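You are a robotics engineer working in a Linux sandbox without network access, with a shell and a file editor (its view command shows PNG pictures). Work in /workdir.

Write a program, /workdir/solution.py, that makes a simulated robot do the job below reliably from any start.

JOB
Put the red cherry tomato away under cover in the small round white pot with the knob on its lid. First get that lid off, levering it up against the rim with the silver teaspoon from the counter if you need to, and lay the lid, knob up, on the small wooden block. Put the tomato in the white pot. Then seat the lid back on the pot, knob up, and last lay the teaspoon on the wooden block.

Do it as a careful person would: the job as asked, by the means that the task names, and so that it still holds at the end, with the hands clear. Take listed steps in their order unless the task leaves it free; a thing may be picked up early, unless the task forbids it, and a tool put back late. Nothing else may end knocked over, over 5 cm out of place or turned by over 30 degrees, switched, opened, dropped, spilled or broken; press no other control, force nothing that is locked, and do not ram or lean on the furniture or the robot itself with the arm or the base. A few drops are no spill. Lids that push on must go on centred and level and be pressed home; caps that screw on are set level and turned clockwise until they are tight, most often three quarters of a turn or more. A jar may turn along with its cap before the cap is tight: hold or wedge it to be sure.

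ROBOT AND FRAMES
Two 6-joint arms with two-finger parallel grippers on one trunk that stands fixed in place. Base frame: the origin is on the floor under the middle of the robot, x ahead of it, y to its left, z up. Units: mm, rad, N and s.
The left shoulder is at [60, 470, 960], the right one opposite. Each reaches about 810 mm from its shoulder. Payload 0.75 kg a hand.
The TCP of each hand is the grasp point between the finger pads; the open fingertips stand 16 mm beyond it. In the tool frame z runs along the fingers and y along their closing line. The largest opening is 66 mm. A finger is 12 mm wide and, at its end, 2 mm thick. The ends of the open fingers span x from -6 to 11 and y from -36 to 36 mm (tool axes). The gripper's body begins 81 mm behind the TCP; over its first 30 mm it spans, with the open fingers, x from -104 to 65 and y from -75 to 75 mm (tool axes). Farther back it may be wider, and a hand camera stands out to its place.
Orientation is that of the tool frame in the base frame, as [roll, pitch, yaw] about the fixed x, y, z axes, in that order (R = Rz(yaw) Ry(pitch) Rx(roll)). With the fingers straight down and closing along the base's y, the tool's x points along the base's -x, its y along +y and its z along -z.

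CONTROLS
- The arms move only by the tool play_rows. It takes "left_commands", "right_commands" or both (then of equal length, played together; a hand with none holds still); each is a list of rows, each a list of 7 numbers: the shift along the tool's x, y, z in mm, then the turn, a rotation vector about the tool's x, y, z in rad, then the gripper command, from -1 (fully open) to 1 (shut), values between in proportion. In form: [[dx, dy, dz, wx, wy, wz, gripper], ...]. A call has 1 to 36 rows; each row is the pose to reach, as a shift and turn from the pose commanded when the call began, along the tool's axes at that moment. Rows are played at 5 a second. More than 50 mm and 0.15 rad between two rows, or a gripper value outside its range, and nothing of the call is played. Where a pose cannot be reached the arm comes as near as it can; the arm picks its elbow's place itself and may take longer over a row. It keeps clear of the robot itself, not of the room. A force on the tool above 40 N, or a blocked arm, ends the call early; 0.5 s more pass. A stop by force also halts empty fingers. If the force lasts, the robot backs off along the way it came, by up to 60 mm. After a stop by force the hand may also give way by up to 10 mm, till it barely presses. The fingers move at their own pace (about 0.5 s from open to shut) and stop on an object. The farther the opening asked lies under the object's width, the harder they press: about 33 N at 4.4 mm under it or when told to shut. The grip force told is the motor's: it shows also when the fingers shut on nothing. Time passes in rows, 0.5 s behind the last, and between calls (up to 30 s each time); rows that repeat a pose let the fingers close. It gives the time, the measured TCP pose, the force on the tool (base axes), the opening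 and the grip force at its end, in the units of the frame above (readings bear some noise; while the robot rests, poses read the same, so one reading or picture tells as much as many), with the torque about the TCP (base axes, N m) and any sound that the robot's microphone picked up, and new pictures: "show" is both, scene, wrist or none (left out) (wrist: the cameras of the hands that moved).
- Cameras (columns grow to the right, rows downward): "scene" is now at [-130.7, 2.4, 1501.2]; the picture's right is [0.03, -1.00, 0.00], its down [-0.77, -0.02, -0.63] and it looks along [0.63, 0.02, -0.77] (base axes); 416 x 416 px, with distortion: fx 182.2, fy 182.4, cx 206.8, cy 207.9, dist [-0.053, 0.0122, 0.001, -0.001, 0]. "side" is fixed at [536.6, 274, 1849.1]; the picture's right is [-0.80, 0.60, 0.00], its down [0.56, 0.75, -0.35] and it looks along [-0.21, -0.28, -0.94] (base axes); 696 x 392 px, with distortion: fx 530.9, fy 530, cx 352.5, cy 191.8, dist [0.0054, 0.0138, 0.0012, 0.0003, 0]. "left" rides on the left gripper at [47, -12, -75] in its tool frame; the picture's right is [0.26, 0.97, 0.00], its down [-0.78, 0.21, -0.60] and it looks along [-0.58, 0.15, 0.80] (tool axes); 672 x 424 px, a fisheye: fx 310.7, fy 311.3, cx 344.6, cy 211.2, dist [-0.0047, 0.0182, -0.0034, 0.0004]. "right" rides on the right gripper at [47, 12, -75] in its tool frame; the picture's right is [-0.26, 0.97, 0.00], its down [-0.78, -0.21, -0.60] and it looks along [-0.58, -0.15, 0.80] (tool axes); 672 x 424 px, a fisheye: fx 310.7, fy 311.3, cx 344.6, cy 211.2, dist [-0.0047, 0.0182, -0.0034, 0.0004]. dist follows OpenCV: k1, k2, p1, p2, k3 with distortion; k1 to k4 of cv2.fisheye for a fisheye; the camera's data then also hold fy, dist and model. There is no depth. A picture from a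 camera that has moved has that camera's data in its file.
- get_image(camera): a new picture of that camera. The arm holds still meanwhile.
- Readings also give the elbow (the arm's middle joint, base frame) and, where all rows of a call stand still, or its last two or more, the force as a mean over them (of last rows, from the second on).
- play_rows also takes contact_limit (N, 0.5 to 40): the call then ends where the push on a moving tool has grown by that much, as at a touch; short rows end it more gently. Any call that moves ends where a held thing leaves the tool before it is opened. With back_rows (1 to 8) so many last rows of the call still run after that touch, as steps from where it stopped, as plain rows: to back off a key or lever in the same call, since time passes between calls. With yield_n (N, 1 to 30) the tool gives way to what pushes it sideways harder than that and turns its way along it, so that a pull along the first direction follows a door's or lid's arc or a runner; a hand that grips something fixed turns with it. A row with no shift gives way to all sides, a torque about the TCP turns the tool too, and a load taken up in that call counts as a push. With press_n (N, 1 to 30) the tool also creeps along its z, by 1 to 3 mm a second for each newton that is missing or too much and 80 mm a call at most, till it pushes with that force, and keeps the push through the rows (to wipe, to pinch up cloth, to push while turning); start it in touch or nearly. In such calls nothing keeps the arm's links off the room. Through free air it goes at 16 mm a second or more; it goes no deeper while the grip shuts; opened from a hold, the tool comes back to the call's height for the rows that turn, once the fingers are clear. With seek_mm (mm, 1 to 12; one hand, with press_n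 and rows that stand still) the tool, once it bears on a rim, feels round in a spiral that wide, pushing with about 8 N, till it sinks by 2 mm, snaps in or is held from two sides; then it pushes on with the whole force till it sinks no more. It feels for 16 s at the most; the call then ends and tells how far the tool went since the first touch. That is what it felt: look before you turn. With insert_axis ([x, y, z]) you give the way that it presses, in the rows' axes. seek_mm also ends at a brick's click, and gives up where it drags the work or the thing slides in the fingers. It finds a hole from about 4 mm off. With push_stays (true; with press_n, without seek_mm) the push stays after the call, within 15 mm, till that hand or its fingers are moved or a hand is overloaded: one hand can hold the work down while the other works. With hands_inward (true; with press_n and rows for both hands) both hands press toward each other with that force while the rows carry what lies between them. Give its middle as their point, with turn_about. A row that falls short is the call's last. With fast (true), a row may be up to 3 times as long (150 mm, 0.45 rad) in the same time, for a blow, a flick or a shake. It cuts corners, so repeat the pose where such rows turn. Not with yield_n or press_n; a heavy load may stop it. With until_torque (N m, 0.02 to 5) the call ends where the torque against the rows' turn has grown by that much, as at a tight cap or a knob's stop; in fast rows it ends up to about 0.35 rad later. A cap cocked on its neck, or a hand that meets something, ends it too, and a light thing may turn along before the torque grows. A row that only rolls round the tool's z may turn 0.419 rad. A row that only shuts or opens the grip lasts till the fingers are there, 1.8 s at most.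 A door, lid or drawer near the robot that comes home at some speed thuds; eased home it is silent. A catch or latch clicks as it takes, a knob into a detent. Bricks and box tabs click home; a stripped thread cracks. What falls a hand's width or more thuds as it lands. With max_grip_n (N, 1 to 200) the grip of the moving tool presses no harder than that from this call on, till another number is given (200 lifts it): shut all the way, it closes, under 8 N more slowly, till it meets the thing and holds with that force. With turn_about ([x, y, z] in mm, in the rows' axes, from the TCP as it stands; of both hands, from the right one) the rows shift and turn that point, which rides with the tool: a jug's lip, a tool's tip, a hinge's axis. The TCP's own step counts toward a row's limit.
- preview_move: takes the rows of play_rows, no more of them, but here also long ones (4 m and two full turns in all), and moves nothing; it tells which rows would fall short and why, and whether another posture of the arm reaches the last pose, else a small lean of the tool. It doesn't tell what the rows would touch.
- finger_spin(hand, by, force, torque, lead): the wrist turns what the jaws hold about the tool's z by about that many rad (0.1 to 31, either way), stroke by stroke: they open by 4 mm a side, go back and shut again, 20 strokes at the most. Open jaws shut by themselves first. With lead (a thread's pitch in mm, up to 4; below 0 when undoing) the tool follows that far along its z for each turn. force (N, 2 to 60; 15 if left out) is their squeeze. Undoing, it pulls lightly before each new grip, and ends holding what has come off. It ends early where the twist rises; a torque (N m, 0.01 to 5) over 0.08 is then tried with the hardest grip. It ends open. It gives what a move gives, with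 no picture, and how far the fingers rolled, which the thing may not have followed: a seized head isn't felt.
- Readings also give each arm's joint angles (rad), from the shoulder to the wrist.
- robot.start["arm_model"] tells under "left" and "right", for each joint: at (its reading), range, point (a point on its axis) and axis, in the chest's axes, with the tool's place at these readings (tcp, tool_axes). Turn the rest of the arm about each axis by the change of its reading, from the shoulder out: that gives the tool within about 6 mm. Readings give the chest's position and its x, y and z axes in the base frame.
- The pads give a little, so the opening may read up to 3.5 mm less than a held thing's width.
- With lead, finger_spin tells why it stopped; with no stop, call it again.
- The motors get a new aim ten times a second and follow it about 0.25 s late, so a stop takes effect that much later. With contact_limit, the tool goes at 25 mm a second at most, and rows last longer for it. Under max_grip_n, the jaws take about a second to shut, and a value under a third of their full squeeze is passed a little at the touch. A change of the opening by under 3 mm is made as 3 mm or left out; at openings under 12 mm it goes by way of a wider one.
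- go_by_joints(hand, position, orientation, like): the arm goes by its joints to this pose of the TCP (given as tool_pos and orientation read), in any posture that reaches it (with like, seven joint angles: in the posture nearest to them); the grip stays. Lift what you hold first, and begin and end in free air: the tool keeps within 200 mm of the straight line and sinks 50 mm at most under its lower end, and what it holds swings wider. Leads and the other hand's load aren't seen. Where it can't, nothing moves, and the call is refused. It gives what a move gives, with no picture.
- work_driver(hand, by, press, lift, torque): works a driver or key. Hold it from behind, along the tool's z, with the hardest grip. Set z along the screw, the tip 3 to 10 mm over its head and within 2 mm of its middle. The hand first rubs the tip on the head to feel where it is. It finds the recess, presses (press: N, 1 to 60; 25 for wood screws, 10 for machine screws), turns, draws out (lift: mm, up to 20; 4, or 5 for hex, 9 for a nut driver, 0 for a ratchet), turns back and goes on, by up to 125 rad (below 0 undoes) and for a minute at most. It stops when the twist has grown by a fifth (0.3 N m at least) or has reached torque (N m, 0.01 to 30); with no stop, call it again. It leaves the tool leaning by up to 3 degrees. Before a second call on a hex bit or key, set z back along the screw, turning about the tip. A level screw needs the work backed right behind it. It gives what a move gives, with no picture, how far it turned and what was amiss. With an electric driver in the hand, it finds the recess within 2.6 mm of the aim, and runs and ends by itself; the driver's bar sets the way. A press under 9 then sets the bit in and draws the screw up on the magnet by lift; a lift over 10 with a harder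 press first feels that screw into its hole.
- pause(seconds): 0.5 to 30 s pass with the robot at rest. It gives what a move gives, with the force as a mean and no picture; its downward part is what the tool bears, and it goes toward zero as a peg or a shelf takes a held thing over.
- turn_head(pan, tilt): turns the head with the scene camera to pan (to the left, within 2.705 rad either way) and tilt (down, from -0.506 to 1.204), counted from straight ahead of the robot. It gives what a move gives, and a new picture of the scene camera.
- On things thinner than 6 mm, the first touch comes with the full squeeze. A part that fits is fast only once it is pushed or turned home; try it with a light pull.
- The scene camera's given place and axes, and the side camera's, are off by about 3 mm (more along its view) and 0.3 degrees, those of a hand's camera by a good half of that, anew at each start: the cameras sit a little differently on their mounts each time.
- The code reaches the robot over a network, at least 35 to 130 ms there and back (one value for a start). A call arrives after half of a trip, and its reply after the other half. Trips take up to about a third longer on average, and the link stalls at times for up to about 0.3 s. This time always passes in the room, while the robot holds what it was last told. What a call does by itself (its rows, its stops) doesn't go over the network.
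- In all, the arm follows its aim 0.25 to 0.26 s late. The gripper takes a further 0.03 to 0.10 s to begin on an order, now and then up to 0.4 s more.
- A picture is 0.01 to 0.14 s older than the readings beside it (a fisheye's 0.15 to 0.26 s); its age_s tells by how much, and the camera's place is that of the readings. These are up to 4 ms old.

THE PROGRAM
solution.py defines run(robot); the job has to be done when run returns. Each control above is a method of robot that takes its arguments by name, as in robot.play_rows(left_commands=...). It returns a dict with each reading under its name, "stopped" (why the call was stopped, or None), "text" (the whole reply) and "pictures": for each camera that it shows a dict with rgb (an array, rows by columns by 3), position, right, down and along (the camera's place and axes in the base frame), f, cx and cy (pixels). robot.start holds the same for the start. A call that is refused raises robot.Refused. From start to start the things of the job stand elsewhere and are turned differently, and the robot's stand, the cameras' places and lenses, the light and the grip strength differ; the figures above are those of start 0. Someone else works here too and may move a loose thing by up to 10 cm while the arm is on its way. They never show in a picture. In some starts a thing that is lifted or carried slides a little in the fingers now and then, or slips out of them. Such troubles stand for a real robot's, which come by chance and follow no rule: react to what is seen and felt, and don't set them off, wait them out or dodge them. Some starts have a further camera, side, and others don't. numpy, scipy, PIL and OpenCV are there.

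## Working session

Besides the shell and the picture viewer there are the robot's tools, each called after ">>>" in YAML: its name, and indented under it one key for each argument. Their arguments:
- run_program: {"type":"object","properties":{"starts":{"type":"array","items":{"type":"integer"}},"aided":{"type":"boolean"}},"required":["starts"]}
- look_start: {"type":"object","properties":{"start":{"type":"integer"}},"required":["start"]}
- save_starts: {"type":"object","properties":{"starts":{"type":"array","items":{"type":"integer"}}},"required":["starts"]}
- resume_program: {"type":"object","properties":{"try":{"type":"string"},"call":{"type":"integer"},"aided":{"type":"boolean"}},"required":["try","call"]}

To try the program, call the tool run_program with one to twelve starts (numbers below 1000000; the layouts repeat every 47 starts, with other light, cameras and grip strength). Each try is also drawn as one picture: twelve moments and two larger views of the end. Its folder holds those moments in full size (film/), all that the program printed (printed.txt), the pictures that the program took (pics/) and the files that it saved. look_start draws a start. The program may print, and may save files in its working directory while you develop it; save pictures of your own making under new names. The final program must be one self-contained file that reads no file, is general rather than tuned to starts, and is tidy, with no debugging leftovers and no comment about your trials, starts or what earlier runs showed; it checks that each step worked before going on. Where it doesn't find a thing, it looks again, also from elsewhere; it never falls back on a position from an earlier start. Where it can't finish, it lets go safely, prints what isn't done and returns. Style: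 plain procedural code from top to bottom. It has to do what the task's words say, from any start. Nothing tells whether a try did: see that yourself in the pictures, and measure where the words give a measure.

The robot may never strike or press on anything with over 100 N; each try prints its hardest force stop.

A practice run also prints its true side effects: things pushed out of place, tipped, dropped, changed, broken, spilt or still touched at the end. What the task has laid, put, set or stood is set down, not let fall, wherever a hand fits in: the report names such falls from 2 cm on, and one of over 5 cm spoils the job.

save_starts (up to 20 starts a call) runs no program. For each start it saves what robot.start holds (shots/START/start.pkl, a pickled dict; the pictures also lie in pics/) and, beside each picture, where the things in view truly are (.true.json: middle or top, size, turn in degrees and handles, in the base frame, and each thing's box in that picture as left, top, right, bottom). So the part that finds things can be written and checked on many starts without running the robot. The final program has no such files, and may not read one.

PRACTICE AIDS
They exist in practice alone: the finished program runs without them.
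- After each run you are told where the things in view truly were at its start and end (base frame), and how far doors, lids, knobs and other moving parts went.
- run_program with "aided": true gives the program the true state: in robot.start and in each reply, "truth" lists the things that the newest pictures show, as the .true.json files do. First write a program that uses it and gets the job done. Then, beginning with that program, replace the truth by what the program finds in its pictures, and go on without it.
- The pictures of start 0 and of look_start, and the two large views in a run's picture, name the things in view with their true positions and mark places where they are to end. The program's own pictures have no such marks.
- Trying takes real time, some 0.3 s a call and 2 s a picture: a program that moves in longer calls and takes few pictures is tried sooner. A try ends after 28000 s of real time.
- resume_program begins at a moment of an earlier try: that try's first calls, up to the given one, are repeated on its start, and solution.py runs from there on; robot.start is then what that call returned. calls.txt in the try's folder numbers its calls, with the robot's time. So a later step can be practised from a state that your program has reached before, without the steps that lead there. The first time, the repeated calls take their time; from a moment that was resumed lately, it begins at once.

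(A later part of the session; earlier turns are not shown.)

```bash
cd /workdir; cat src/p2.py
```

```text
# ---------------------------------------------------------------- room round the hand

def hand_points(pose, gap, loaded=False):
    points = np.concatenate([*both_fingers(FINGER_POINTS, gap), BODY_POINTS])
    if loaded and STATE["held"]:
        load = np.concatenate(SHAPES[STATE["held"]])[::3]
        points = np.concatenate([points, STATE["in_hand"][0] + load @ STATE["in_hand"][1].T])
    return pose[0] + points @ pose[1].T


def clearance(points, ignore=()):
    """The least distance from the points to the things that stand on the counter."""
    least = np.inf
    for name, (origin, rotation) in STATE["poses"].items():
        if name in ignore or name == STATE["held"]:
            continue
        local = (points - origin) @ rotation
        boxes = ROOM[name] + (ROOM["cover"] if name == "pot" and STATE["covered"] else [])
        for half_length, half_width, radius, height in boxes:
            beside = length(np.maximum(abs(local[:, :2]) - [half_length, half_width], 0)) - radius
            beyond = abs(local[:, 2] - height / 2) - height / 2
            least = min(least, np.hypot(np.maximum(beside, 0), np.maximum(beyond, 0)).min())
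    return least


def room_at(hand, pose):
    """The least distance from the hand and its load to the counter and the things on it."""
    points = hand_points(pose, opening(hand), loaded=hand == STATE["holder"])
    return min(clearance(points), points[:, 2].min() - COUNTER)


def raised(pose, height):
    return pose[0] + height * UP, pose[1]


def shifted(pose, along_tool):
    return pose[0] + pose[1] @ along_tool, pose[1]


# ---------------------------------------------------------------- moving

def note(hand, reply):
    STATE["readings"] = {**STATE["readings"], **reply}
    if reply["stopped"]:
        STATE["aims"][hand] = read_joints(hand)
        raise RuntimeError(f"the {hand} arm was stopped: {reply['stopped']}")


def send(hand, aims, **options):
    """Plays joint aims as rows, each counted from the aim that stood when its call began."""
    while aims:
        back, rows = inverse(tool_pose(hand, STATE["aims"][hand])), []
        while aims and len(rows) < 36 and (not rows or length(rows[-1][3:6]) < 2):
            aim, *aims = aims
            shift, rotation = compose(back, tool_pose(hand, aim))
            rows.append([*shift.tolist(), *turn_vector(rotation).tolist(), STATE["grips"][hand]])
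        reply = STATE["robot"].play_rows(**{hand + "_commands": rows}, **options)
        STATE["aims"][hand] = aim
        note(hand, reply)


def anchor(hand, position, rotation):
    """Goes by joints to a pose as it is read, after which the arm's aim is known exactly."""
    orientation = Rotation.from_matrix(rotation).as_euler("xyz")
    reply = STATE["robot"].go_by_joints(hand=hand, position=position.tolist(), orientation=orientation.tolist())
    STATE["aims"][hand] = joints_for(hand, position, rotation)
    note(hand, reply)


def friction_lag(q, sense):
    """How far each joint's aim must lie from its place before it moves in this sense."""
    reach = UPPER_ARM * np.sin(q[1]) + FOREARM * np.sin(q[1] + q[2])
    return np.where(sense > 0, [2, -5, 0, 2, 2, 2], [-2, -0.09 * reach - 1, -13, -2, -4, -2]) / 1000


def pieces(hand, start, goal, step, turn_step):
    (p0, r0), (p1, r1) = tool_pose(hand, start), tool_pose(hand, goal)
    angle = max(length(turn_vector(r0.T @ r1)), abs(goal - start).max())
    count = int(1 + max(length(p1 - p0) / step, angle / turn_step))
    return np.arange(1, count + 1) / count


def follow(hand, path, step):
    """Moves through true joint angles, aiming past each by the friction's lag, and eases to a halt."""
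    at, sense, aims = read_joints(hand), STATE["senses"][hand], [STATE["aims"][hand]]
    for to_go, q in zip(range(len(path), 0, -1), np.array(path) - STATE["offsets"][hand][:6]):
        sense = np.where((q - at) * sense < -0.002, -sense, sense)
        at = np.where((q - at) * sense > 0, q, at)
        last, aim = aims[-1], q + friction_lag(q, sense)
        pace = min(1.5 * step, 6 * to_go ** 2)
        aims += [last + share * (aim - last) for share in pieces(hand, last, aim, pace, min(pace / 200, 0.11))]
    STATE["senses"][hand] = sense
    send(hand, aims[1:] + aims[-1:] * 2)


def nearest_joints(hand, pose):
    return np.clip(joints_for(hand, *pose), JOINT_LOW - 0.05, JOINT_HIGH + 0.05)


def within_reach(hand, pose):
    return tool_pose(hand, nearest_joints(hand, pose))


def line(hand, corners, step):
    """Joint angles that take the TCP straight from corner to corner, as far as the arm's reach allows."""
    path, start = [], true_joints(hand)
    for goal in [nearest_joints(hand, corner) for corner in corners]:
        p0, p1 = tool_pose(hand, start)[0], tool_pose(hand, goal)[0]
        path += [nearest_joints(hand, (p0 + share * (p1 - p0), tool_pose(hand, start + share * (goal - start))[1]))
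                 for share in pieces(hand, start, goal, step, 0.09)]
        start = goal
    return path


def go(hand, *corners):
    follow(hand, line(hand, corners, 6), 6)


def travel(hand, pose):
    """Moves to the pose through free air, no higher than it takes to clear everything on the way."""
    ends = [true_pose(hand), within_reach(hand, pose)]
    at_ends = [room_at(hand, end) - 2 for end in ends]

    def lack_of_room(at):
        wanted = [least + 0.3 * length((at[0] - end[0])[:2]) for least, end in zip(at_ends, ends)]
        return min(18, *wanted) - room_at(hand, at)

    ways = []
    for height in (0, *(max(end[0][2] for end in ends) + np.arange(0, 200, 15))):
        path = line(hand, [raised(end, height - end[0][2]) for end in ends if end[0][2] < height] + ends[1:], 25)
        ways.append((max(lack_of_room(tool_pose(hand, q)) for q in path), path))
        if ways[-1][0] < 0:
            break
    lack, path = min(ways, key=lambda way: round(way[0]))
    if lack > 10 or at_ends[1] < 0 or length(ends[1][0] - pose[0]) > 40:
        raise RuntimeError(f"the {hand} hand has no free way to its place")
    follow(hand, path, 25)


def park(hand):
    """Takes the hand aside, clear of the things and of the head camera's view."""
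    pose = np.array([290.0, 0.96 * SHOULDERS[hand][1], 1155.0]), pointing(0, 0)
    if length(true_pose(hand)[0] - pose[0]) > 50:
        if true_pose(hand)[0][2] < 1140:
            travel(hand, pose)
        anchor(hand, *pose)


def set_fingers(hand, gap, force=25):
    STATE["grips"][hand] = float(np.clip(1 - gap / 33, -1, 1))
    send(hand, [STATE["aims"][hand]] * (4 if gap else 8), max_grip_n=force)


def touch_down(hand, pose, beyond):
    """Lowers the hand to the pose and aims on below it, so that the soft arm rests there lightly."""
    go(hand, raised(pose, 12), raised(pose, -beyond))


def settle(hand, pose, tolerance):
    """Goes to the pose, and makes up for the soft arm's miss if that is too large; gives the last aim."""
    go(hand, pose)
    miss = pose[0] - true_pose(hand)[0]
    if length(miss) > tolerance:
        pose = pose[0] + 0.6 * miss, pose[1]
        go(hand, pose)
    return pose
```

```bash
cd /workdir; cat src/p1.py
```

```text
"""Put the cherry tomato away in the small white pot, close the pot, and lay the teaspoon on the block.

Things are found by fitting their outlines to the pictures. Every fit also calibrates the arm that
carries the camera, so all poses here are true poses in the base frame (mm, rad), not readings.
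A pose is a pair (position, rotation matrix); a thing's origin is the middle of its foot.
"""
from itertools import product

import cv2
import numpy as np
from scipy.spatial.transform import Rotation

STATE = {}


# ---------------------------------------------------------------- geometry

UP = np.array([0.0, 0.0, 1.0])


def length(v):
    return np.linalg.norm(v, axis=-1)


def unit(v):
    return v / np.maximum(length(v), 1e-12)[..., None]


def turn(vector):
    return Rotation.from_rotvec(vector).as_matrix()


def turn_vector(matrix):
    return Rotation.from_matrix(matrix).as_rotvec()


def about_z(angle):
    c, s = np.cos(angle), np.sin(angle)
    return np.array([[c, -s, 0], [s, c, 0], [0, 0, 1]])


def about_y(angle):
    c, s = np.cos(angle), np.sin(angle)
    return np.array([[c, 0, s], [0, 1, 0], [-s, 0, c]])


def compose(first, second):
    return first[0] + first[1] @ second[0], first[1] @ second[1]


def inverse(pose):
    return -pose[0] @ pose[1], pose[1].T


def heading(v):
    return np.arctan2(v[1], v[0])


def tilt(rotation):
    return np.arccos(np.clip(rotation[2, 2], -1, 1))


def carry_over(lever):
    """Maps a small shift and turn of a body to those of its point at the end of the lever."""
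    matrix = np.eye(6)
    matrix[:3, 3:] = np.cross(lever, np.eye(3))
    return matrix


# ---------------------------------------------------------------- shapes, each a list of convex parts

def lathe(profile, n=48):
    a = np.arange(n) * 2 * np.pi / n
    return np.concatenate([np.c_[r * np.cos(a), r * np.sin(a), np.full(n, z)] for r, z in profile])


def ellipsoid(radii, centre, n=32, rings=13):
    a = np.linspace(-np.pi / 2, np.pi / 2, rings)
    return lathe(zip(np.cos(a), np.sin(a)), n) * radii + centre


def lattice(*axes):
    return np.array(list(product(*axes)), float)


def fill(corners, n):
    return np.concatenate([np.linspace(a, b, n) for i, a in enumerate(corners) for b in corners[:i]])


COUNTER = 915.0
COUNTER_THICKNESS = 36.0
BLOCK_HEIGHT = 40.0
POT_HEIGHT = 65.0
POT_MOUTH = 34.5
LID_SEAT = 58.0

POT = [lathe([(27.5, 0), (27.5, 4)]),
       lathe([(27, 4), (35, 11), (40.8, 19), (43.7, 26), (44.6, 33), (43.7, 41), (41.2, 49), (38.3, 56)]),
       lathe([(38.3, 57), (39.2, 61), (39.2, POT_HEIGHT)])]
LID = [lathe([(32, 0), (32, 7)]),
       lathe([(39.2, 7), (39.2, 9.6), (30, 13.5), (20, 17), (8, 19.5)]),
       lathe([(5, 19), (5, 28)]),
       lathe([(6, 26), (9.2, 28.5), (9.9, 31.5), (9.1, 34.3), (6, 36)])]
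COVERED_POT = POT + [part + LID_SEAT * UP for part in LID[1:]]
SHAPES = {
    "pot": POT,
    "lid": LID,
    "block": [np.concatenate([ellipsoid(3, c, 12, 7) for c in lattice((-67, 67), (-37, 37), (3, 37))])],
    "tomato": [ellipsoid([15, 15, 13.8], 13.6 * UP)],
    "spoon": [lathe([(1, 7), (0.7, 2.5), (0.3, 0.3)], 24) * [22, 15, 1] + [49, 0, 0],
              np.concatenate([lattice([x], (-y, y), (1.5, 3.5)) for x, y in ((-70, 7.3), (-58, 9), (29, 2.6))])],
    "crock": [lathe([(48, 0), (59, 15), (60, 60), (57, 118), (35, 128)]), lathe([(9, 125), (13, 140)])],
}
THINGS = list(SHAPES)
HALF_TURNS = {"block": 1, "spoon": 2}

# Ways in which a thing may lie after a fall, as heading and tilt in degrees.
FALLEN = {"lid": [(0, 0), *product(range(0, 360, 24), (25, 50, 75, 100, 138))]}

# Room that each thing takes up, as rounded boxes: half length, half width, corner radius, height.
ROOM = {"pot": [(0, 0, 45, 50), (0, 0, 40, 65)], "lid": [(0, 0, 40, 17), (0, 0, 10, 36)],
        "block": [(70, 40, 0, 40)], "tomato": [(0, 0, 15, 30)], "spoon": [(58, 0, 14, 7)],
        "crock": [(0, 0, 65, 130), (0, 0, 20, 142)], "cover": [(0, 0, 40, 75), (0, 0, 10, 94)]}

# One finger in the tool frame, with y counted from its pad, and the rest of the hand.
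FINGER = [np.concatenate([lattice((-4, 8.5), (0, 2.5), [17]), lattice([20], (6, 26), [-40]),
                          lattice([-23], (6, 28), [-57])]),
          np.concatenate([lattice([x], (7, 29), [z]) for x, z in
                          ((20, -39), (26, -45), (27, -53), (19, -62), (19, -81), (-15, -81), (-15, -57))])]
FINGER_POINTS = np.unique(np.concatenate([fill(part, 4) for part in FINGER]).round(), axis=0)
BODY_POINTS = np.concatenate([lattice((-35, 0, 35), np.linspace(-78, 78, 7), (-81, -110, -140)),
                              lattice((-104, -80, -55), (-35, 0, 35), (-81, -125)),
                              lattice((50, 67), (-35, 0, 35), (-72, -95, -120)),
                              lathe([(42, z) for z in (-165, -195, -225)], 8)])


def shape(name):
    return COVERED_POT if name == "pot" and STATE["covered"] else SHAPES[name]


def resting(name, place, rotation):
    """The pose in which the thing, turned so, just touches the level of the place."""
    return place - (np.concatenate(SHAPES[name]) @ rotation[2]).min() * UP, rotation


def both_fingers(points, opening):
    side = points + [0, opening / 2, 0]
    return side, side * [1, -1, 1]


# ---------------------------------------------------------------- kinematics

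UPPER_ARM, FOREARM, WRIST_TO_TCP = 305.9, 300.0, 199.7
SHOULDERS = {"left": np.array([60.0, 470.0, 960.0]), "right": np.array([60.0, -470.0, 960.0])}
HANDS = list(SHOULDERS)

# Joint ranges in use: swing, shoulder, elbow, forearm roll, wrist bend, hand roll.
JOINT_LOW = np.array([-2.0, -0.6, 0.42, -1.45, 0.25, -2.9])
JOINT_HIGH = np.array([2.0, 1.33, 2.3, 1.45, 2.1, 2.9])


def other_than(hand):
    return "right" if hand == "left" else "left"


def tool_pose(hand, q):
    forearm = about_z(q[0]) @ about_y(q[1] + q[2])
    tool = forearm @ about_z(q[3]) @ about_y(q[4]) @ about_z(q[5])
    elbow = SHOULDERS[hand] + UPPER_ARM * (about_z(q[0]) @ about_y(q[1]))[:, 2]
    return elbow + FOREARM * forearm[:, 2] + WRIST_TO_TCP * tool[:, 2], tool


def joints_for(hand, position, rotation):
    """Joint angles for the pose; where it is too far away, the wrist stops short of it."""
    wrist = position - WRIST_TO_TCP * rotation[:, 2] - SHOULDERS[hand]
    bend = (wrist @ wrist - UPPER_ARM ** 2 - FOREARM ** 2) / (2 * UPPER_ARM * FOREARM)
    elbow = np.arccos(np.clip(bend, -1, np.cos(JOINT_LOW[2] - 0.05)))
    shoulder = (np.arctan2(length(wrist[:2]), wrist[2])
                - np.arctan2(FOREARM * np.sin(elbow), UPPER_ARM + FOREARM * np.cos(elbow)))
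    rest = (about_z(heading(wrist)) @ about_y(shoulder + elbow)).T @ rotation
    return np.array([heading(wrist), shoulder, elbow,
                     heading(rest[:, 2]), tilt(rest), np.arctan2(rest[2, 1], -rest[2, 0])])


def in_range(q):
    return bool(np.all((q > JOINT_LOW) & (q < JOINT_HIGH)))


def jacobian(hand, q):
    position, rotation = tool_pose(hand, q)
    nudged = [tool_pose(hand, q + dq) for dq in np.eye(6) * 1e-5]
    return np.array([np.r_[p - position, turn_vector(r @ rotation.T)] for p, r in nudged]).T / 1e-5


def pointing(yaw, lean):
    """Fingers down, their tips leaning out toward yaw; the closing line stays level."""
    return about_z(yaw) @ about_y(np.pi - lean)


def outward(hand, position):
    return heading(position - SHOULDERS[hand])


def read_joints(hand):
    """The arm's joint readings in the terms of tool_pose."""
    angles = np.delete(STATE["readings"][hand + "_joint angles"], 2)
    return angles * ([-1, 1, 1, -1, 1, -1] if hand == "left" else np.ones(6)) + [0, 0.1965, -0.1965, 0, 0, 0]


def true_joints(hand):
    return read_joints(hand) + STATE["offsets"][hand][:6]


def true_pose(hand):
    return tool_pose(hand, true_joints(hand))


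def opening(hand):
    return STATE["readings"][hand + "_gripper_width"]


# ---------------------------------------------------------------- pictures

def project(view, points):
    """Pixels of points in the base frame."""
    x, y, z = np.moveaxis((points - view["eye"]).astype(np.float32) @ view["axes"].astype(np.float32), -1, 0)
    k = [float(c) for c in view["dist"]]
    if view["model"] == "fisheye":
        r = np.hypot(x, y) + 1e-6
        angle = np.arctan2(r, z)
        a2 = angle * angle
        scale = angle * (1 + a2 * (k[0] + a2 * (k[1] + a2 * (k[2] + a2 * k[3])))) / r
        u, v = x * scale, y * scale
    else:
        x, y = x / np.maximum(z, 1), y / np.maximum(z, 1)
        r2 = np.minimum(x * x + y * y, 4)
        scale = 1 + r2 * (k[0] + r2 * (k[1] + r2 * k[4]))
        u = x * scale + 2 * k[2] * x * y + k[3] * (r2 + 2 * x * x)
        v = y * scale + 2 * k[3] * x * y + k[2] * (r2 + 2 * y * y)
    return np.stack([view["f"] * u + view["cx"], view["fy"] * v + view["cy"]], -1).astype(np.float32)


def sample(image, pixels):
    return cv2.remap(image, np.clip(pixels, -9, 9999).astype(np.float32), None, cv2.INTER_LINEAR)


def blank_out(mask, view, points):
    cv2.fillConvexPoly(mask, cv2.convexHull(np.clip(project(view, points), -999, 1999).astype(np.int32)), 0)


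def make_view(camera, picture):
    """A picture with its camera's pose and a mask of the pixels that the fingers leave free."""
    view = {"dist": np.zeros(5), "model": "radial", "fy": picture["f"], **picture, "camera": camera}
    view["colour"] = np.asarray(picture["rgb"], np.float32)
    view["eye"] = np.array(picture["position"], float)
    view["axes"] = np.array([picture["right"], picture["down"], picture["along"]], float).T
    free = np.ones(view["colour"].shape[:2], np.float32)
    if camera in HANDS:
        view["joints"] = read_joints(camera)
        position, rotation = tool_pose(camera, view["joints"])
        view["mount"] = (rotation.T @ (view["eye"] - position), rotation.T @ view["axes"])
        free = cv2.circle(0 * free, (int(view["cx"]), int(view["cy"])), int(1.08 * view["f"]), 1, -1)
        for part in FINGER:
            for finger in both_fingers(fill(part, 8), opening(camera)):
                blank_out(free, view, position + finger @ rotation.T)
        calibrate(view)
    view["free"] = cv2.erode(free, np.ones((9, 9)), borderValue=0)
    return view


def calibrate(view):
    """Gives a hand camera's view the pose that the arm's latest calibration yields."""
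    hand = view["camera"]
    if hand in HANDS:
        offsets = STATE["offsets"][hand]
        view["tool"] = position, rotation = tool_pose(hand, view["joints"] + offsets[:6])
        view["eye"] = position + rotation @ (view["mount"][0] + offsets[6:])
        view["axes"] = rotation @ view["mount"][1]


def take_view(camera):
    return make_view(camera, STATE["robot"].get_image(camera=camera)["pictures"][camera])


def likeness(view, name, height):
    """A grey picture in which the thing is brighter than what it stands on."""
    red, green, blue = np.moveaxis(view["colour"], 2, 0)
    if name == "block":
        return np.minimum(red, green) - 0.85 * blue
    if name == "tomato":
        return 0.5 * (red - green) * np.clip((green - blue + 6) / 16, 0, 1)
    if name == "crock":
        return 0.5 * (red - green)
    if name == "spoon":
        return blue - green if height > COUNTER + 20 and STATE["held"] != name else (red + green + blue) / 3
    return np.minimum(np.minimum(red, green), blue)


def outline(parts, pose, eye, count):
    """Points on a shape's outline as seen from the eye, and their outward normals."""
    origin, rotation = pose
    rays = [part @ rotation.T + (origin - eye) for part in parts]
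    along = unit(np.concatenate(rays).mean(0))
    across = unit(np.cross(along, [0.3, 0.5, 0.1]))
    sideways = np.stack([across, np.cross(along, across)], 1)
    hulls = []
    for part in rays:
        flat = part @ sideways / np.maximum(part @ along, 1)[:, None]
        first = cv2.convexHull((1000 * flat).astype(np.float32), returnPoints=False)[:, 0]
        second = np.roll(first, -1)
        arc = np.r_[0, np.cumsum(length(flat[second] - flat[first]))]
        hulls.append((part[first], part[second], unit(np.cross(part[second], part[first])), arc))
    step = max(hull[3][-1] for hull in hulls) / count
    points, normals = [], []
    for i, (first, second, normal, arc) in enumerate(hulls):
        s = np.arange(step / 2, arc[-1], step)
        k = np.searchsorted(arc, s) - 1
        spots = first[k] + ((s - arc[k]) / np.diff(arc)[k])[:, None] * (second - first)[k]
        outside = np.ones(len(spots), bool)
        for other in hulls[:i] + hulls[i + 1:]:
            outside &= (spots @ other[2].T).max(1) > 0
        points.append(spots[outside] + eye)
        normals.append(normal[k][outside])
    return np.concatenate(points), np.concatenate(normals)


def search(view, name, centre, reach, rotations, finest):
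    """The likeliest few poses of the thing, turned in one of these ways, within reach (x, y) of the centre."""
    image, free = likeness(view, name, centre[2]), free_pixels(view, name)
    distance = length(centre - view["eye"])
    step = max(0.9 * distance / view["f"], finest)
    margin = step if name in ("spoon", "tomato") else 1.3 * step
    tiles = np.ceil(np.array(reach) / (0.2 * distance)).astype(int)
    half = np.array(reach) / tiles
    shifts = lattice(*[np.arange(-h, h + step, step) for h in half], [0])[:, None]
    found = []
    for middle in centre + lattice(*[h * np.arange(1 - n, n, 2) for h, n in zip(half, tiles)], [0]):
        if length(project(view, middle) - [view["cx"], view["cy"]]) > 1.5 * view["f"]:
            continue
        for rotation in rotations:
            pose = resting(name, middle, rotation)
            points, normals = outline(shape(name), pose, view["eye"], 26)
            inner = project(view, points - margin * normals + shifts)
            outer = project(view, points + 1.3 * margin * normals + shifts)
            seen = sample(free, inner) * sample(free, outer)
            contrast = np.clip((sample(image, inner) - sample(image, outer) - 8) / 35, -1, 1)
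            score = (seen * contrast).sum(1) / (seen.sum(1) + 0.3 * len(points))
            found.append((score.max(), pose[0] + shifts[score.argmax(), 0], rotation))
    best = []
    for score, position, rotation in sorted(found, key=lambda item: -item[0]):
        if len(best) < 4 and score > 0.1 and all(
                length(position - p) > 10 or length(turn_vector(rotation @ r.T)) > 0.4 for p, r in best):
            best.append((position, rotation))
    return best


def find_edges(view, image, free, name, pose, reach):
    """For the visible outline: pixels per mm, how far out the nearest edge lies, and its strength."""
    points, normals = outline(shape(name), pose, view["eye"], 140)
    pixels = project(view, points)
    across = project(view, points + normals) - pixels
    s = np.arange(-reach - 1.5, reach + 1.6, 0.5)
    probes = pixels[:, None] + s[:, None] * unit(across)[:, None]
    values = sample(image, probes)
    drop = (values[:, :-4] - values[:, 4:]) * sample(free, probes)[:, 2:-2]
    s = s[2:-2]
    j = np.argmax((drop * np.exp(-0.5 * (s / reach) ** 2))[:, 1:-1], 1) + 1
    before, strength, after = (drop[np.arange(len(j)), j + d] for d in (-1, 0, 1))
    offset = s[j] + 0.25 * np.clip((after - before) / np.maximum(2 * strength - before - after, 1e-3), -1, 1)
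    seen = sample(free, pixels[None])[0] > 0.99
    return seen.mean(), [a[seen] for a in (points, normals, length(across), offset, strength)]


def fit(view, name, guess, covariance, least_share=0.2):
    """Fits the outline to the picture's edges, given a guess of the pose and that guess's covariance."""
    origin, rotation = guess
    image, free = likeness(view, name, origin[2]), free_pixels(view, name)
    prior = 4 * np.eye(7)
    prior[:6, :6] = np.linalg.inv(covariance)
    pixels_per_mm = view["f"] / length(origin - view["eye"])
    blur = 0.0
    for reach in np.round(np.geomspace(max(3, (4 if name == "spoon" else 7) * pixels_per_mm), 2.5, 12)):
        share, (points, normals, scale, offset, strength) = find_edges(
            view, image, free, name, (origin, rotation), reach)
        if share < least_share:
            return None
        offset = offset - blur
        slope = np.c_[normals * scale[:, None], np.cross(points - origin, normals) * scale[:, None], 1 + 0 * scale]
        weight = np.clip(strength / 35, 0, 1) / (1 + (3 * offset / reach) ** 2) * 0.2 * min(1, pixels_per_mm)
        information = prior + slope.T @ (slope * weight[:, None])
        drift = np.r_[origin - guess[0], turn_vector(rotation @ guess[1].T), blur]
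        change = np.linalg.solve(information, slope.T @ (weight * offset) - prior @ drift)
        origin, rotation, blur = origin + change[:3], turn(change[3:6]) @ rotation, blur + change[6]
    matched = (abs(offset) < np.clip(0.6 * pixels_per_mm, 0.9, 2)) * np.clip((strength - 6) / 12, 0, 1)
    return {"pose": (origin, rotation), "covariance": np.linalg.inv(information)[:6, :6],
            "quality": matched.mean() * share / (share + 0.08) * 1.08, "share": share}


def free_pixels(view, name):
    """The view's mask without the other things that hide this one or have its colour."""
    free = view["free"].copy()
    hides = {"block": ("pot", "lid", "spoon"), "pot": ("lid",), "spoon": ("pot", "lid"),
             "lid": ("pot",), "tomato": ("pot",)}
    for other in {*hides.get(name, ()), STATE["held"]} - {name}:
        if other in STATE["poses"] or other and other == STATE["held"]:
            origin, rotation = pose_of(other)
            for part in shape(other):
                middle = part.mean(0)
                blank_out(free, view, origin + (part + 2.5 * unit(part - middle)) @ rotation.T)
    return free


def spot(view, name, centre, reach):
    """The best fit of the thing standing near the centre, or None if the picture does not show it."""
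    if view["camera"] in HANDS:
        doubt = np.sqrt(STATE["covariance"].diagonal()[slot(view["camera"])][:5].sum())
        spread = [30, 30, 6 + 200 * doubt, 0.03 + doubt, 0.03 + doubt, 0.5]
    else:
        spread = [30, 30, 2, 0.01, 0.01, 0.5]
    yaws = np.radians(np.arange(0, max(1, 180 * HALF_TURNS.get(name, 0)), 7.5))
    guesses = search(view, name, centre, reach, [about_z(yaw) for yaw in yaws], 2.5)
    fits = [fit(view, name, guess, np.diag(spread) ** 2) for guess in guesses]
    fits = [f for f in fits if f and f["quality"] > 0.55 and tilt(f["pose"][1]) < 4 * spread[3] + 0.1
            and abs(f["pose"][0][2] - centre[2]) < 3 * spread[2]]
    return max(fits, key=lambda f: f["quality"], default=None)


def fit_all(views, name, guess):
    """Fits the thing, however it lies, to several pictures; gives how well they agree, and its pose."""
    pose, covariance = guess, np.diag([20, 20, 20, 0.3, 0.3, 0.3]) ** 2
    agreement = []
    for view in views * 2:
        fitted = fit(view, name, pose, covariance + np.diag([1.5] * 3 + [0.01] * 3) ** 2)
        agreement.append(min(1, 2 * fitted["share"]) * (fitted["quality"] - 0.4) if fitted else 0)
        if fitted and fitted["quality"] > 0.5:
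            pose, covariance = fitted["pose"], fitted["covariance"]
    return sum(agreement[len(views):]), pose


def spot_fallen(views, name, centre):
    """The best fit of the thing to several pictures, whichever way it has fallen near the centre."""
    rotations = [about_z(yaw) @ about_y(tip) for yaw, tip in np.radians(FALLEN[name])]
    fits = [fit_all(views[i:] + views[:i], name, guess) for i, view in enumerate(views)
            for guess in search(view, name, centre, (200, 280), rotations, 5)]
    return max(fits, key=lambda fitted: fitted[0], default=(0, None))


# ---------------------------------------------------------------- what is known of the arms and the things

# One Kalman filter holds each arm's six joint offsets and camera shift, and each thing's pose.
OFFSET_SPREAD = np.array([0.022, 0.009, 0.012, 0.05, 0.03, 0.04, 1, 1, 1])
OFFSET_DRIFT = np.array([0.001, 0.001, 0.0015, 0.003, 0.003, 0.004, 0, 0, 0])


def slot(name):
    first = 9 * HANDS.index(name) if name in HANDS else 18 + 6 * THINGS.index(name)
    return slice(first, first + (9 if name in HANDS else 6))


def pose_of(name):
    if name == STATE["held"]:
        return compose(true_pose(STATE["holder"]), STATE["in_hand"])
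    if name == "lid" and STATE["covered"]:
        return STATE["poses"]["pot"][0] + LID_SEAT * UP, np.eye(3)
    return STATE["poses"][name]


def lies_at(name, pose, spread):
    """Notes the thing's pose, and forgets where it was before."""
    STATE["poses"][name] = pose
    covariance, place = STATE["covariance"], slot(name)
    covariance[place, :] = covariance[:, place] = 0
    covariance[place, place] = np.diag(spread) ** 2


def stands_at(name, pose, floor, doubt=40):
    rocking = 0.05 if name == "tomato" else 0.006
    lies_at(name, (np.r_[pose[0][:2], floor], about_z(heading(pose[1][:, 0]))),
            [doubt, doubt, 0.4, rocking, rocking, 0.5])


def askew(name, pose):
    """True if the thing rests neither level on the counter or the block, nor in its seat on the pot."""
    return name in FALLEN and (tilt(pose[1]) > 0.1 or min(abs(pose[0][2] - COUNTER - [0, BLOCK_HEIGHT])) > 6
                               and not (name == "lid" and STATE["covered"]))


def learn(view, name, fitted):
    """Lets a fit correct the thing's pose and the calibration of the arm that saw it, unless it contradicts them."""
    hand, (origin, rotation), (known, turned) = view["camera"], fitted["pose"], STATE["poses"][name]
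    lever = carry_over(origin - view["eye"])
    wobble = [0.3] * 3 + [0.002] * 3 if hand in HANDS else [3] * 3 + [0.005] * 3
    noise = fitted["covariance"] + lever @ np.diag(wobble) ** 2 @ lever.T
    covariance = STATE["covariance"]
    sees = np.zeros((6, len(covariance)))
    sees[:, slot(name)] = np.eye(6)
    if hand in HANDS:
        moves = carry_over(origin - view["tool"][0]) @ jacobian(hand, view["joints"])
        sees[:, slot(hand)] = -np.c_[moves, np.r_[view["tool"][1], np.zeros((3, 3))]]
        travelled = length(view["joints"] - STATE["last_look"].get(hand, view["joints"]))
        covariance[slot(hand), slot(hand)] += np.diag(OFFSET_DRIFT ** 2) * min(1, 2 * travelled)
        STATE["last_look"][hand] = view["joints"]
    if name == "block" and rotation[:, 0] @ turned[:, 0] < 0:
        rotation = rotation @ about_z(np.pi)
    twist = turn_vector(rotation @ turned.T) if name in HALF_TURNS else np.cross(turned[:, 2], rotation[:, 2])
    surprise = np.r_[origin - known, twist]
    expected = noise + sees @ covariance @ sees.T
    if surprise @ np.linalg.solve(expected, surprise) > 35:
        return False
    gain = np.linalg.solve(expected, sees @ covariance).T
    change = gain @ surprise
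    covariance -= gain @ expected @ gain.T
    for arm in HANDS:
        STATE["offsets"][arm] = STATE["offsets"][arm] + change[slot(arm)]
    for thing, (position, turned) in STATE["poses"].items():
        STATE["poses"][thing] = (position + change[slot(thing)][:3], turn(change[slot(thing)][3:]) @ turned)
    calibrate(view)
    return True


def learn_anew(view, name, fitted, floor):
    """Takes a clear fit as the thing's new place on the floor, if it can stand there."""
    if fitted["share"] < 0.45 or fitted["quality"] < 0.65:
        return False
    before = {"poses": dict(STATE["poses"]), "covariance": STATE["covariance"].copy()}
    stands_at(name, fitted["pose"], floor)
    if learn(view, name, fitted):
        return True
    STATE.update(before)
    return False


def begin(robot):
    STATE.update(robot=robot, readings=robot.start, covered=True, held=None, holder=None, in_hand=None,
                 upset=False, trying=None, failed=[], poses={}, last_look={}, grips=dict.fromkeys(HANDS, -1.0),
                 senses=dict.fromkeys(HANDS, np.ones(6)), offsets=dict.fromkeys(HANDS, np.zeros(9)),
                 covariance=np.diag(np.r_[OFFSET_SPREAD, OFFSET_SPREAD, np.ones(6 * len(THINGS))] ** 2))
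    STATE["aims"] = {hand: read_joints(hand) for hand in HANDS}
```

```bash
cd /workdir; sed -n 1,330p src/p3.py
```

```text
# ---------------------------------------------------------------- looking for things

WORK_CENTRE = np.array([490.0, -40.0, COUNTER])
WORK_REACH = (260, 500)


def over_block(point, margin):
    origin, rotation = pose_of("block")
    return bool(np.all(abs((point - origin) @ rotation)[:2] < np.array(ROOM["block"][0][:2]) - margin))


def nearer_hand(name):
    return min(HANDS, key=lambda hand: length(pose_of(name)[0] - SHOULDERS[hand]))


def points_of(name):
    origin, rotation = pose_of(name)
    return origin + np.concatenate(shape(name)) @ rotation.T


def share_in_view(view, name):
    points = outline(shape(name), pose_of(name), view["eye"], 60)[0]
    return sample(free_pixels(view, name), project(view, points)[None]).mean()


def sight(view, name):
    """True if the picture shows the thing at or close by its known place."""
    if askew(name, pose_of(name)):
        fitted = fit(view, name, pose_of(name), np.diag([8, 8, 8, 0.1, 0.1, 0.1]) ** 2)
        return bool(fitted) and fitted["quality"] > 0.55 and learn(view, name, fitted)
    centre = pose_of(name)[0]
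    fitted = spot(view, name, centre, (20, 20))
    return bool(fitted) and (learn(view, name, fitted) or learn_anew(view, name, fitted, centre[2]))


def seek(view, name):
    """True if the picture shows the thing somewhere on the block or the counter."""
    if name in STATE["poses"] and askew(name, pose_of(name)):
        return False
    if name in GRIPS and "block" in STATE["poses"]:
        top = raised(pose_of("block"), BLOCK_HEIGHT)[0]
        fitted = spot(view, name, top, (60, 60))
        if fitted and over_block(fitted["pose"][0], 0) and learn_anew(view, name, fitted, top[2]):
            return True
    if name in STATE["poses"]:
        fitted = spot(view, name, np.r_[pose_of(name)[0][:2], COUNTER], (130, 130))
    else:
        fitted = spot(view, name, WORK_CENTRE, WORK_REACH)
    return bool(fitted) and learn_anew(view, name, fitted, COUNTER)


def survey(view, wanted):
    """Updates the things that the picture shows, and searches it for the wanted ones; gives the names seen."""
    shares = {name: share_in_view(view, name) for name in STATE["poses"] if name != "crock"}
    seen = [name for name in sorted(shares, key=shares.get, reverse=True) if sight(view, name)]
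    for name in THINGS:
        if name not in seen and (name in wanted or shares.get(name, 0) > 0.6) and seek(view, name):
            seen.append(name)
    return seen


def front_edge(view):
    """How far ahead the dark counter begins, as it shows against the light drawers under it."""
    ahead = pose_of("pot")[0][0] - np.arange(50, 280, 2)
    strip = lattice(ahead, np.arange(-300, 300, 4), [COUNTER - COUNTER_THICKNESS]).reshape(len(ahead), -1, 3)
    grey = sample(view["colour"], project(view, strip)).mean(2)
    return ahead[np.median(grey[4:] - grey[:-4], 1).argmax() + 2]


def views_around():
    """Pictures of the work place, from one viewpoint after another."""
    if STATE["held"]:
        put_aside()
    for hand in HANDS:
        park(hand)
    yield take_view("scene")
    for name in ("pot", "block"):
        if name in STATE["poses"]:
            yield take_view(hover_over(name))
    for hand in HANDS:
        park(other_than(hand))
        for swing in (0.3, 0.75, 1.1):
            yaw = -np.sign(SHOULDERS[hand][1]) * swing
            travel(hand, (SHOULDERS[hand] + about_z(yaw) @ [400, 0, 170], pointing(yaw, 0)))
            yield take_view(hand)


def find_fallen(name):
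    """True if the pictures from all viewpoints agree on how the thing lies."""
    views = []
    for view in views_around():
        survey(view, [])
        views.append(view)
    for view in views:
        calibrate(view)
    agreement, pose = spot_fallen(views, name, (pose_of("pot")[0] + pose_of("block")[0]) / 2)
    if agreement < 0.7:
        return False
    if askew(name, pose):
        lies_at(name, pose, [4, 4, 4, 0.05, 0.05, 0.05])
    else:
        stands_at(name, pose, COUNTER + BLOCK_HEIGHT * (pose[0][2] > COUNTER + 20))
    return True


def find(name):
    """Makes sure that the thing's place is known, searching the whole work place if it is not."""
    if name in STATE["poses"] or name == STATE["held"] or name == "lid" and STATE["covered"]:
        return
    if name == "lid":
        # White on white does not show: a lid that lies nowhere else is felt for on the pot.
        STATE["covered"] = not find_fallen(name)
    elif not any(name in survey(view, [name]) for view in views_around()):
        raise RuntimeError(f"cannot find the {name}")


def look(hand, name):
    """Updates all that the hand's camera shows; gives how far the named thing is from where it was."""
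    name = "pot" if name == "lid" and STATE["covered"] else name
    before = pose_of(name)
    view = take_view(hand)
    if STATE["held"]:
        check_hold(view)
    if name not in survey(view, [name]) and share_in_view(view, name) > 0.4:
        if name == "lid" or name not in survey(take_view("scene"), [name]):
            del STATE["poses"][name]
            raise RuntimeError(f"the {name} is not where it was")
    after = pose_of(name)
    return length(after[0] - before[0]) + (50 * length(after[1][:, 0] - before[1][:, 0]) if name in HALF_TURNS else 0)


def viewpoint(hand, points, share, options):
    """Of (cost, pose) options, the free pose that is cheap and shows the hand's camera this share of the points."""
    view = take_view(hand)
    free = free_pixels(view, None)

    def worth(option):
        eye, axes = compose(option[1], view["mount"])
        shown = sample(free, project({**view, "eye": eye, "axes": axes}, points)[None]).mean()
        return min(shown, share) - option[0]

    for _, pose in sorted(options, key=worth, reverse=True):
        if in_range(joints_for(hand, *pose)) and room_at(hand, pose) > 20:
            return pose
    raise RuntimeError(f"the {hand} hand has no place to look from")


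def check_hold(view):
    """Makes sure that the thing is still in the fingers, and measures how it sits there."""
    name, hand = STATE["held"], STATE["holder"]
    if opening(hand) < GRIPS[name]["widths"][0]:
        raise RuntimeError(f"the {name} has slipped out of the fingers")
    guess, (position, rotation) = pose_of(name), view["tool"]
    play = carry_over(guess[0] - position - rotation @ pad_point(name)) @ np.kron(np.eye(2), rotation)
    covariance = play @ np.diag(GRIPS[name]["play"]) ** 2 @ play.T
    fitted = fit(view, name, guess, covariance)
    if fitted and fitted["quality"] > 0.55:
        STATE["in_hand"] = compose(inverse(view["tool"]), fitted["pose"])


def hover_over(name):
    """Takes the nearer hand's camera as steeply over the thing as the arm allows; gives that hand."""
    top = raised(pose_of(name), POT_HEIGHT)[0]
    hand = nearer_hand(name)
    yaw, options = outward(hand, top), []
    for lean, roll, slant, aside in np.radians(
            lattice(range(0, 60, 10), range(-90, 91, 45), range(0, 41, 8), (-15, 0, 15))):
        rotation = pointing(yaw, lean) @ about_z(roll)
        ray = unit(about_z(yaw) @ [np.tan(slant), np.tan(aside), -1])
        options.append((2 * (1 + ray[2]) + 0.1 * lean + 0.03 * abs(roll),
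                        (top - 160 * ray - rotation @ [47, 0, -75], rotation)))
    park(other_than(hand))
    travel(hand, viewpoint(hand, top + lathe([(POT_MOUTH, 0), (POT_MOUTH / 2, 0)]), 0.9, options))
    return hand


def tomato_in_pot():
    """True if a look down into the open pot shows something red there."""
    for _ in range(3):
        hand = hover_over("pot")
        if look(hand, "pot") < 15:
            break
    view = take_view(hand)
    outside = np.ones_like(view["free"])
    blank_out(outside, view, pose_of("pot")[0] + lathe([(POT_MOUTH, POT_HEIGHT)]))
    red, green, blue = view["colour"][outside == 0].T
    return np.sum(red > 1.6 * np.maximum(green, blue) + 10) > 100


# ---------------------------------------------------------------- choosing how to hold a thing

# For each thing: the grip's height over its foot and depth along the fingers, the gap of the open
# fingers, the squeeze, the openings that mean a hold, and how it may shift and turn between the pads.
GRIPS = {
    "lid": {"height": 31.5, "depth": 8, "gap": 48, "force": 25, "widths": (7, 23),
            "play": (3, 1.5, 3, 0.08, 0.15, 0.08)},
    "tomato": {"height": 13.6, "depth": 7, "gap": 52, "force": 4, "widths": (22, 35),
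               "play": (4, 1.5, 4, 0.01, 0.01, 0.01)},
    "spoon": {"height": 2, "depth": 17, "gap": 30, "force": 25, "widths": (2.5, 20),
              "play": (4, 1.5, 3, 0.08, 0.12, 0.08)},
}
HOPELESS = 10


def pad_point(name):
    return np.array([2.0, 0.0, GRIPS[name]["depth"]])


def holds_of(name, pose):
    """Ways to hold the thing, as (cost, the tool's pose in the frame that frame_of gives)."""
    def pinch(point, rotation):
        position = point - rotation @ pad_point(name)
        if name == "spoon":
            position[2] = -(FINGER_POINTS @ rotation[2]).min()
        return position, rotation

    if name == "spoon":
        return [(abs(along) / 40 + 4 * abs(skew), pinch(along * np.eye(3)[0], pointing(end + skew, lean)))
                for end, skew, lean in np.radians(lattice((0, 180), (0, -25, 25), range(-35, 56, 5)))
                for along in (0, 18, -25, -50)]
    middle = GRIPS[name]["height"] * UP
    if not askew(name, pose):
        return [(0, pinch(middle, pointing(swing, lean)))
                for swing, lean in np.radians(lattice((0, 20, -20, 40, -40, 65, -65, 90, -90), range(0, 56, 5)))]
    by_knob = [(lean / 3, pinch(middle, pointing(swing, lean)))
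               for swing, lean in np.radians(lattice(range(0, 360, 15), range(0, 91, 10)))]
    by_rim = [(lean / 3, pinch(about_z(swing) @ [-28, 0, 7], pointing(swing, lean) @ about_z(roll)))
              for swing, lean, roll in np.radians(lattice(range(0, 360, 15), (110, 125), (-90, 90)))]
    return by_knob + by_rim


def frame_of(name, pose, hand):
    """The thing's pose; a round thing is turned about its axis so that x points away from the shoulder."""
    if name == "spoon":
        return pose
    axis = pose[1][:, 2] if askew(name, pose) else UP
    return pose[0], turn(np.arccos(axis[2]) * unit(np.cross(UP, axis))) @ about_z(outward(hand, pose[0]))


def hold_pose(name, hand, hold):
    return compose(frame_of(name, pose_of(name), hand), hold)


def strain(hand, pose, name, ignore):
    """How awkward the pose is for the arm; infinite where it is out of reach or touches something."""
    q = joints_for(hand, *pose)
    if not in_range(q):
        return np.inf
    points = np.concatenate([hand_points(shifted(pose, [0, 0, -back]), GRIPS[name]["gap"]) for back in (0, 30)])
    room = clearance(points, ignore)
    if room < 1 or points[:, 2].min() < COUNTER - 2 or pose[0][2] + (BODY_POINTS @ pose[1][2]).min() < COUNTER + 8:
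        return np.inf
    return (np.pi - tilt(pose[1]) + 0.15 * abs(q[3]) + 0.1 * abs(q[5]) + 3 * max(0, 0.75 - q[2])
            + 0.05 * max(0, 20 - room) + 0.5 * max(0, 6 - room))


def easiest(hand, options, name, ignore):
    """The best of (cost, pose) options once the strain is added to their costs."""
    return min(((cost + strain(hand, pose, name, ignore), pose) for cost, pose in options), key=lambda o: o[0])


def goal_poses(name, goal, hand, in_hand):
    """The tool's (cost, pose) options that bring the held thing onto the block, or onto or into the pot."""
    origin, rotation = pose_of(goal)
    if name == "tomato":
        # The fingers go as far into the pot's mouth as they fit, which is less the more they lean.
        yaw, leans = outward(hand, origin), np.radians(np.arange(0, 55, 3))
        return [(0, (origin + about_z(yaw) @ [2 + 7 * np.sin(lean), 0, POT_HEIGHT]
                     + pointing(yaw, lean) @ [-2, 0, 46 * np.cos(lean) - 26], pointing(yaw, lean))) for lean in leans]
    place = origin + (BLOCK_HEIGHT if goal == "block" else LID_SEAT) * UP
    yaws = [(0, yaw) for yaw in np.radians(np.arange(0, 360, 15))]
    if name == "spoon":
        yaws = [(off ** 2, end + off) for end, off in np.radians(lattice((0, 180), range(-27, 28, 9)))]
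    return [(cost, compose((place, rotation @ about_z(yaw)), inverse(in_hand))) for cost, yaw in yaws]


def strain_across(name, hand, hold):
    """How awkward the hold is for a stopover on the other hand's side of the counter."""
    places = lattice([STATE["front"] + 50], SHOULDERS[other_than(hand)][1] * np.arange(0.1, 0.35, 0.05), [COUNTER])
    place = next((place for place in places if clearance(place[None], [name]) > 40), places[0])
    options = [(0, compose((place, about_z(yaw)), hold)) for yaw in np.radians(np.arange(0, 360, 30))]
    return min(3, easiest(hand, options, name, THINGS)[0])


def choose_hold(name, pose, goal, hands=HANDS):
    """The easiest hold as (cost, hand, hold), if possible one that also reaches the goal."""
    ignore, options = [name], []
    if name == "lid" and STATE["covered"] or name != "lid" and pose[0][2] > COUNTER + 30:
        ignore.append("pot" if name == "lid" else "block")
    for hand, (cost, hold) in product(hands, holds_of(name, pose)):
        tool = compose(frame_of(name, pose, hand), hold)
        failures = sum(failed[:2] == (name, hand) and np.sum(failed[2] * hold[1]) > 2.75 for failed in STATE["failed"])
        options.append((cost + failures + strain(hand, tool, name, ignore), hand, hold))
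    best = (np.inf, None, None)
    for cost, hand, hold in sorted(options, key=lambda option: option[0]):
        if cost < best[0]:
            onward = easiest(hand, goal_poses(name, goal, hand, inverse(hold)), name, (name, goal))[0]
            if onward == np.inf:
                hopeless = hand == nearer_hand(goal) and not askew(name, pose)
                onward = strain_across(name, hand, hold) + (HOPELESS if hopeless else 2.5)
            best = min(best, (cost + onward, hand, hold), key=lambda option: option[0])
    return best


def resting_places():
    """Free spots on the counter for the held thing, as (strain, its pose, the tool's pose).

    A thing that is held from too far aside to be set level is set on its far edge, and sinks from there.
    """
    name, hand = STATE["held"], STATE["holder"]
    fingers = STATE["in_hand"][1][2]
    tipped = about_y(max(0, np.arccos(-fingers[2]) - 1)) @ about_z(-heading(fingers))
    points, options = np.concatenate(SHAPES[name])[::3], []
    for place in lattice(STATE["front"] + np.r_[30:70:10, 70:230:20], np.arange(-160, 260, 20), [COUNTER]):
        fitting = []
        for yaw in np.radians(np.arange(0, 360, 15)):
            pose = resting(name, place, about_z(yaw) @ tipped)
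            foot = place + points @ about_z(yaw - heading(fingers)).T
            tool = compose(pose, inverse(STATE["in_hand"]))
            margin = foot[:, 0].min() - STATE["front"]
            if margin > 12 and in_range(joints_for(hand, *tool)) and clearance(foot) > 15:
                fitting.append((strain(hand, tool, name, ()) + max(0, 1 - margin / 40), pose, tool))
        options += sorted(fitting, key=lambda option: option[0])[:None if name == "spoon" else 1]
    options = [option for option in options if option[0] < np.inf]
    if not options:
        raise RuntimeError(f"there is no free spot for the {name}")
    return options
```

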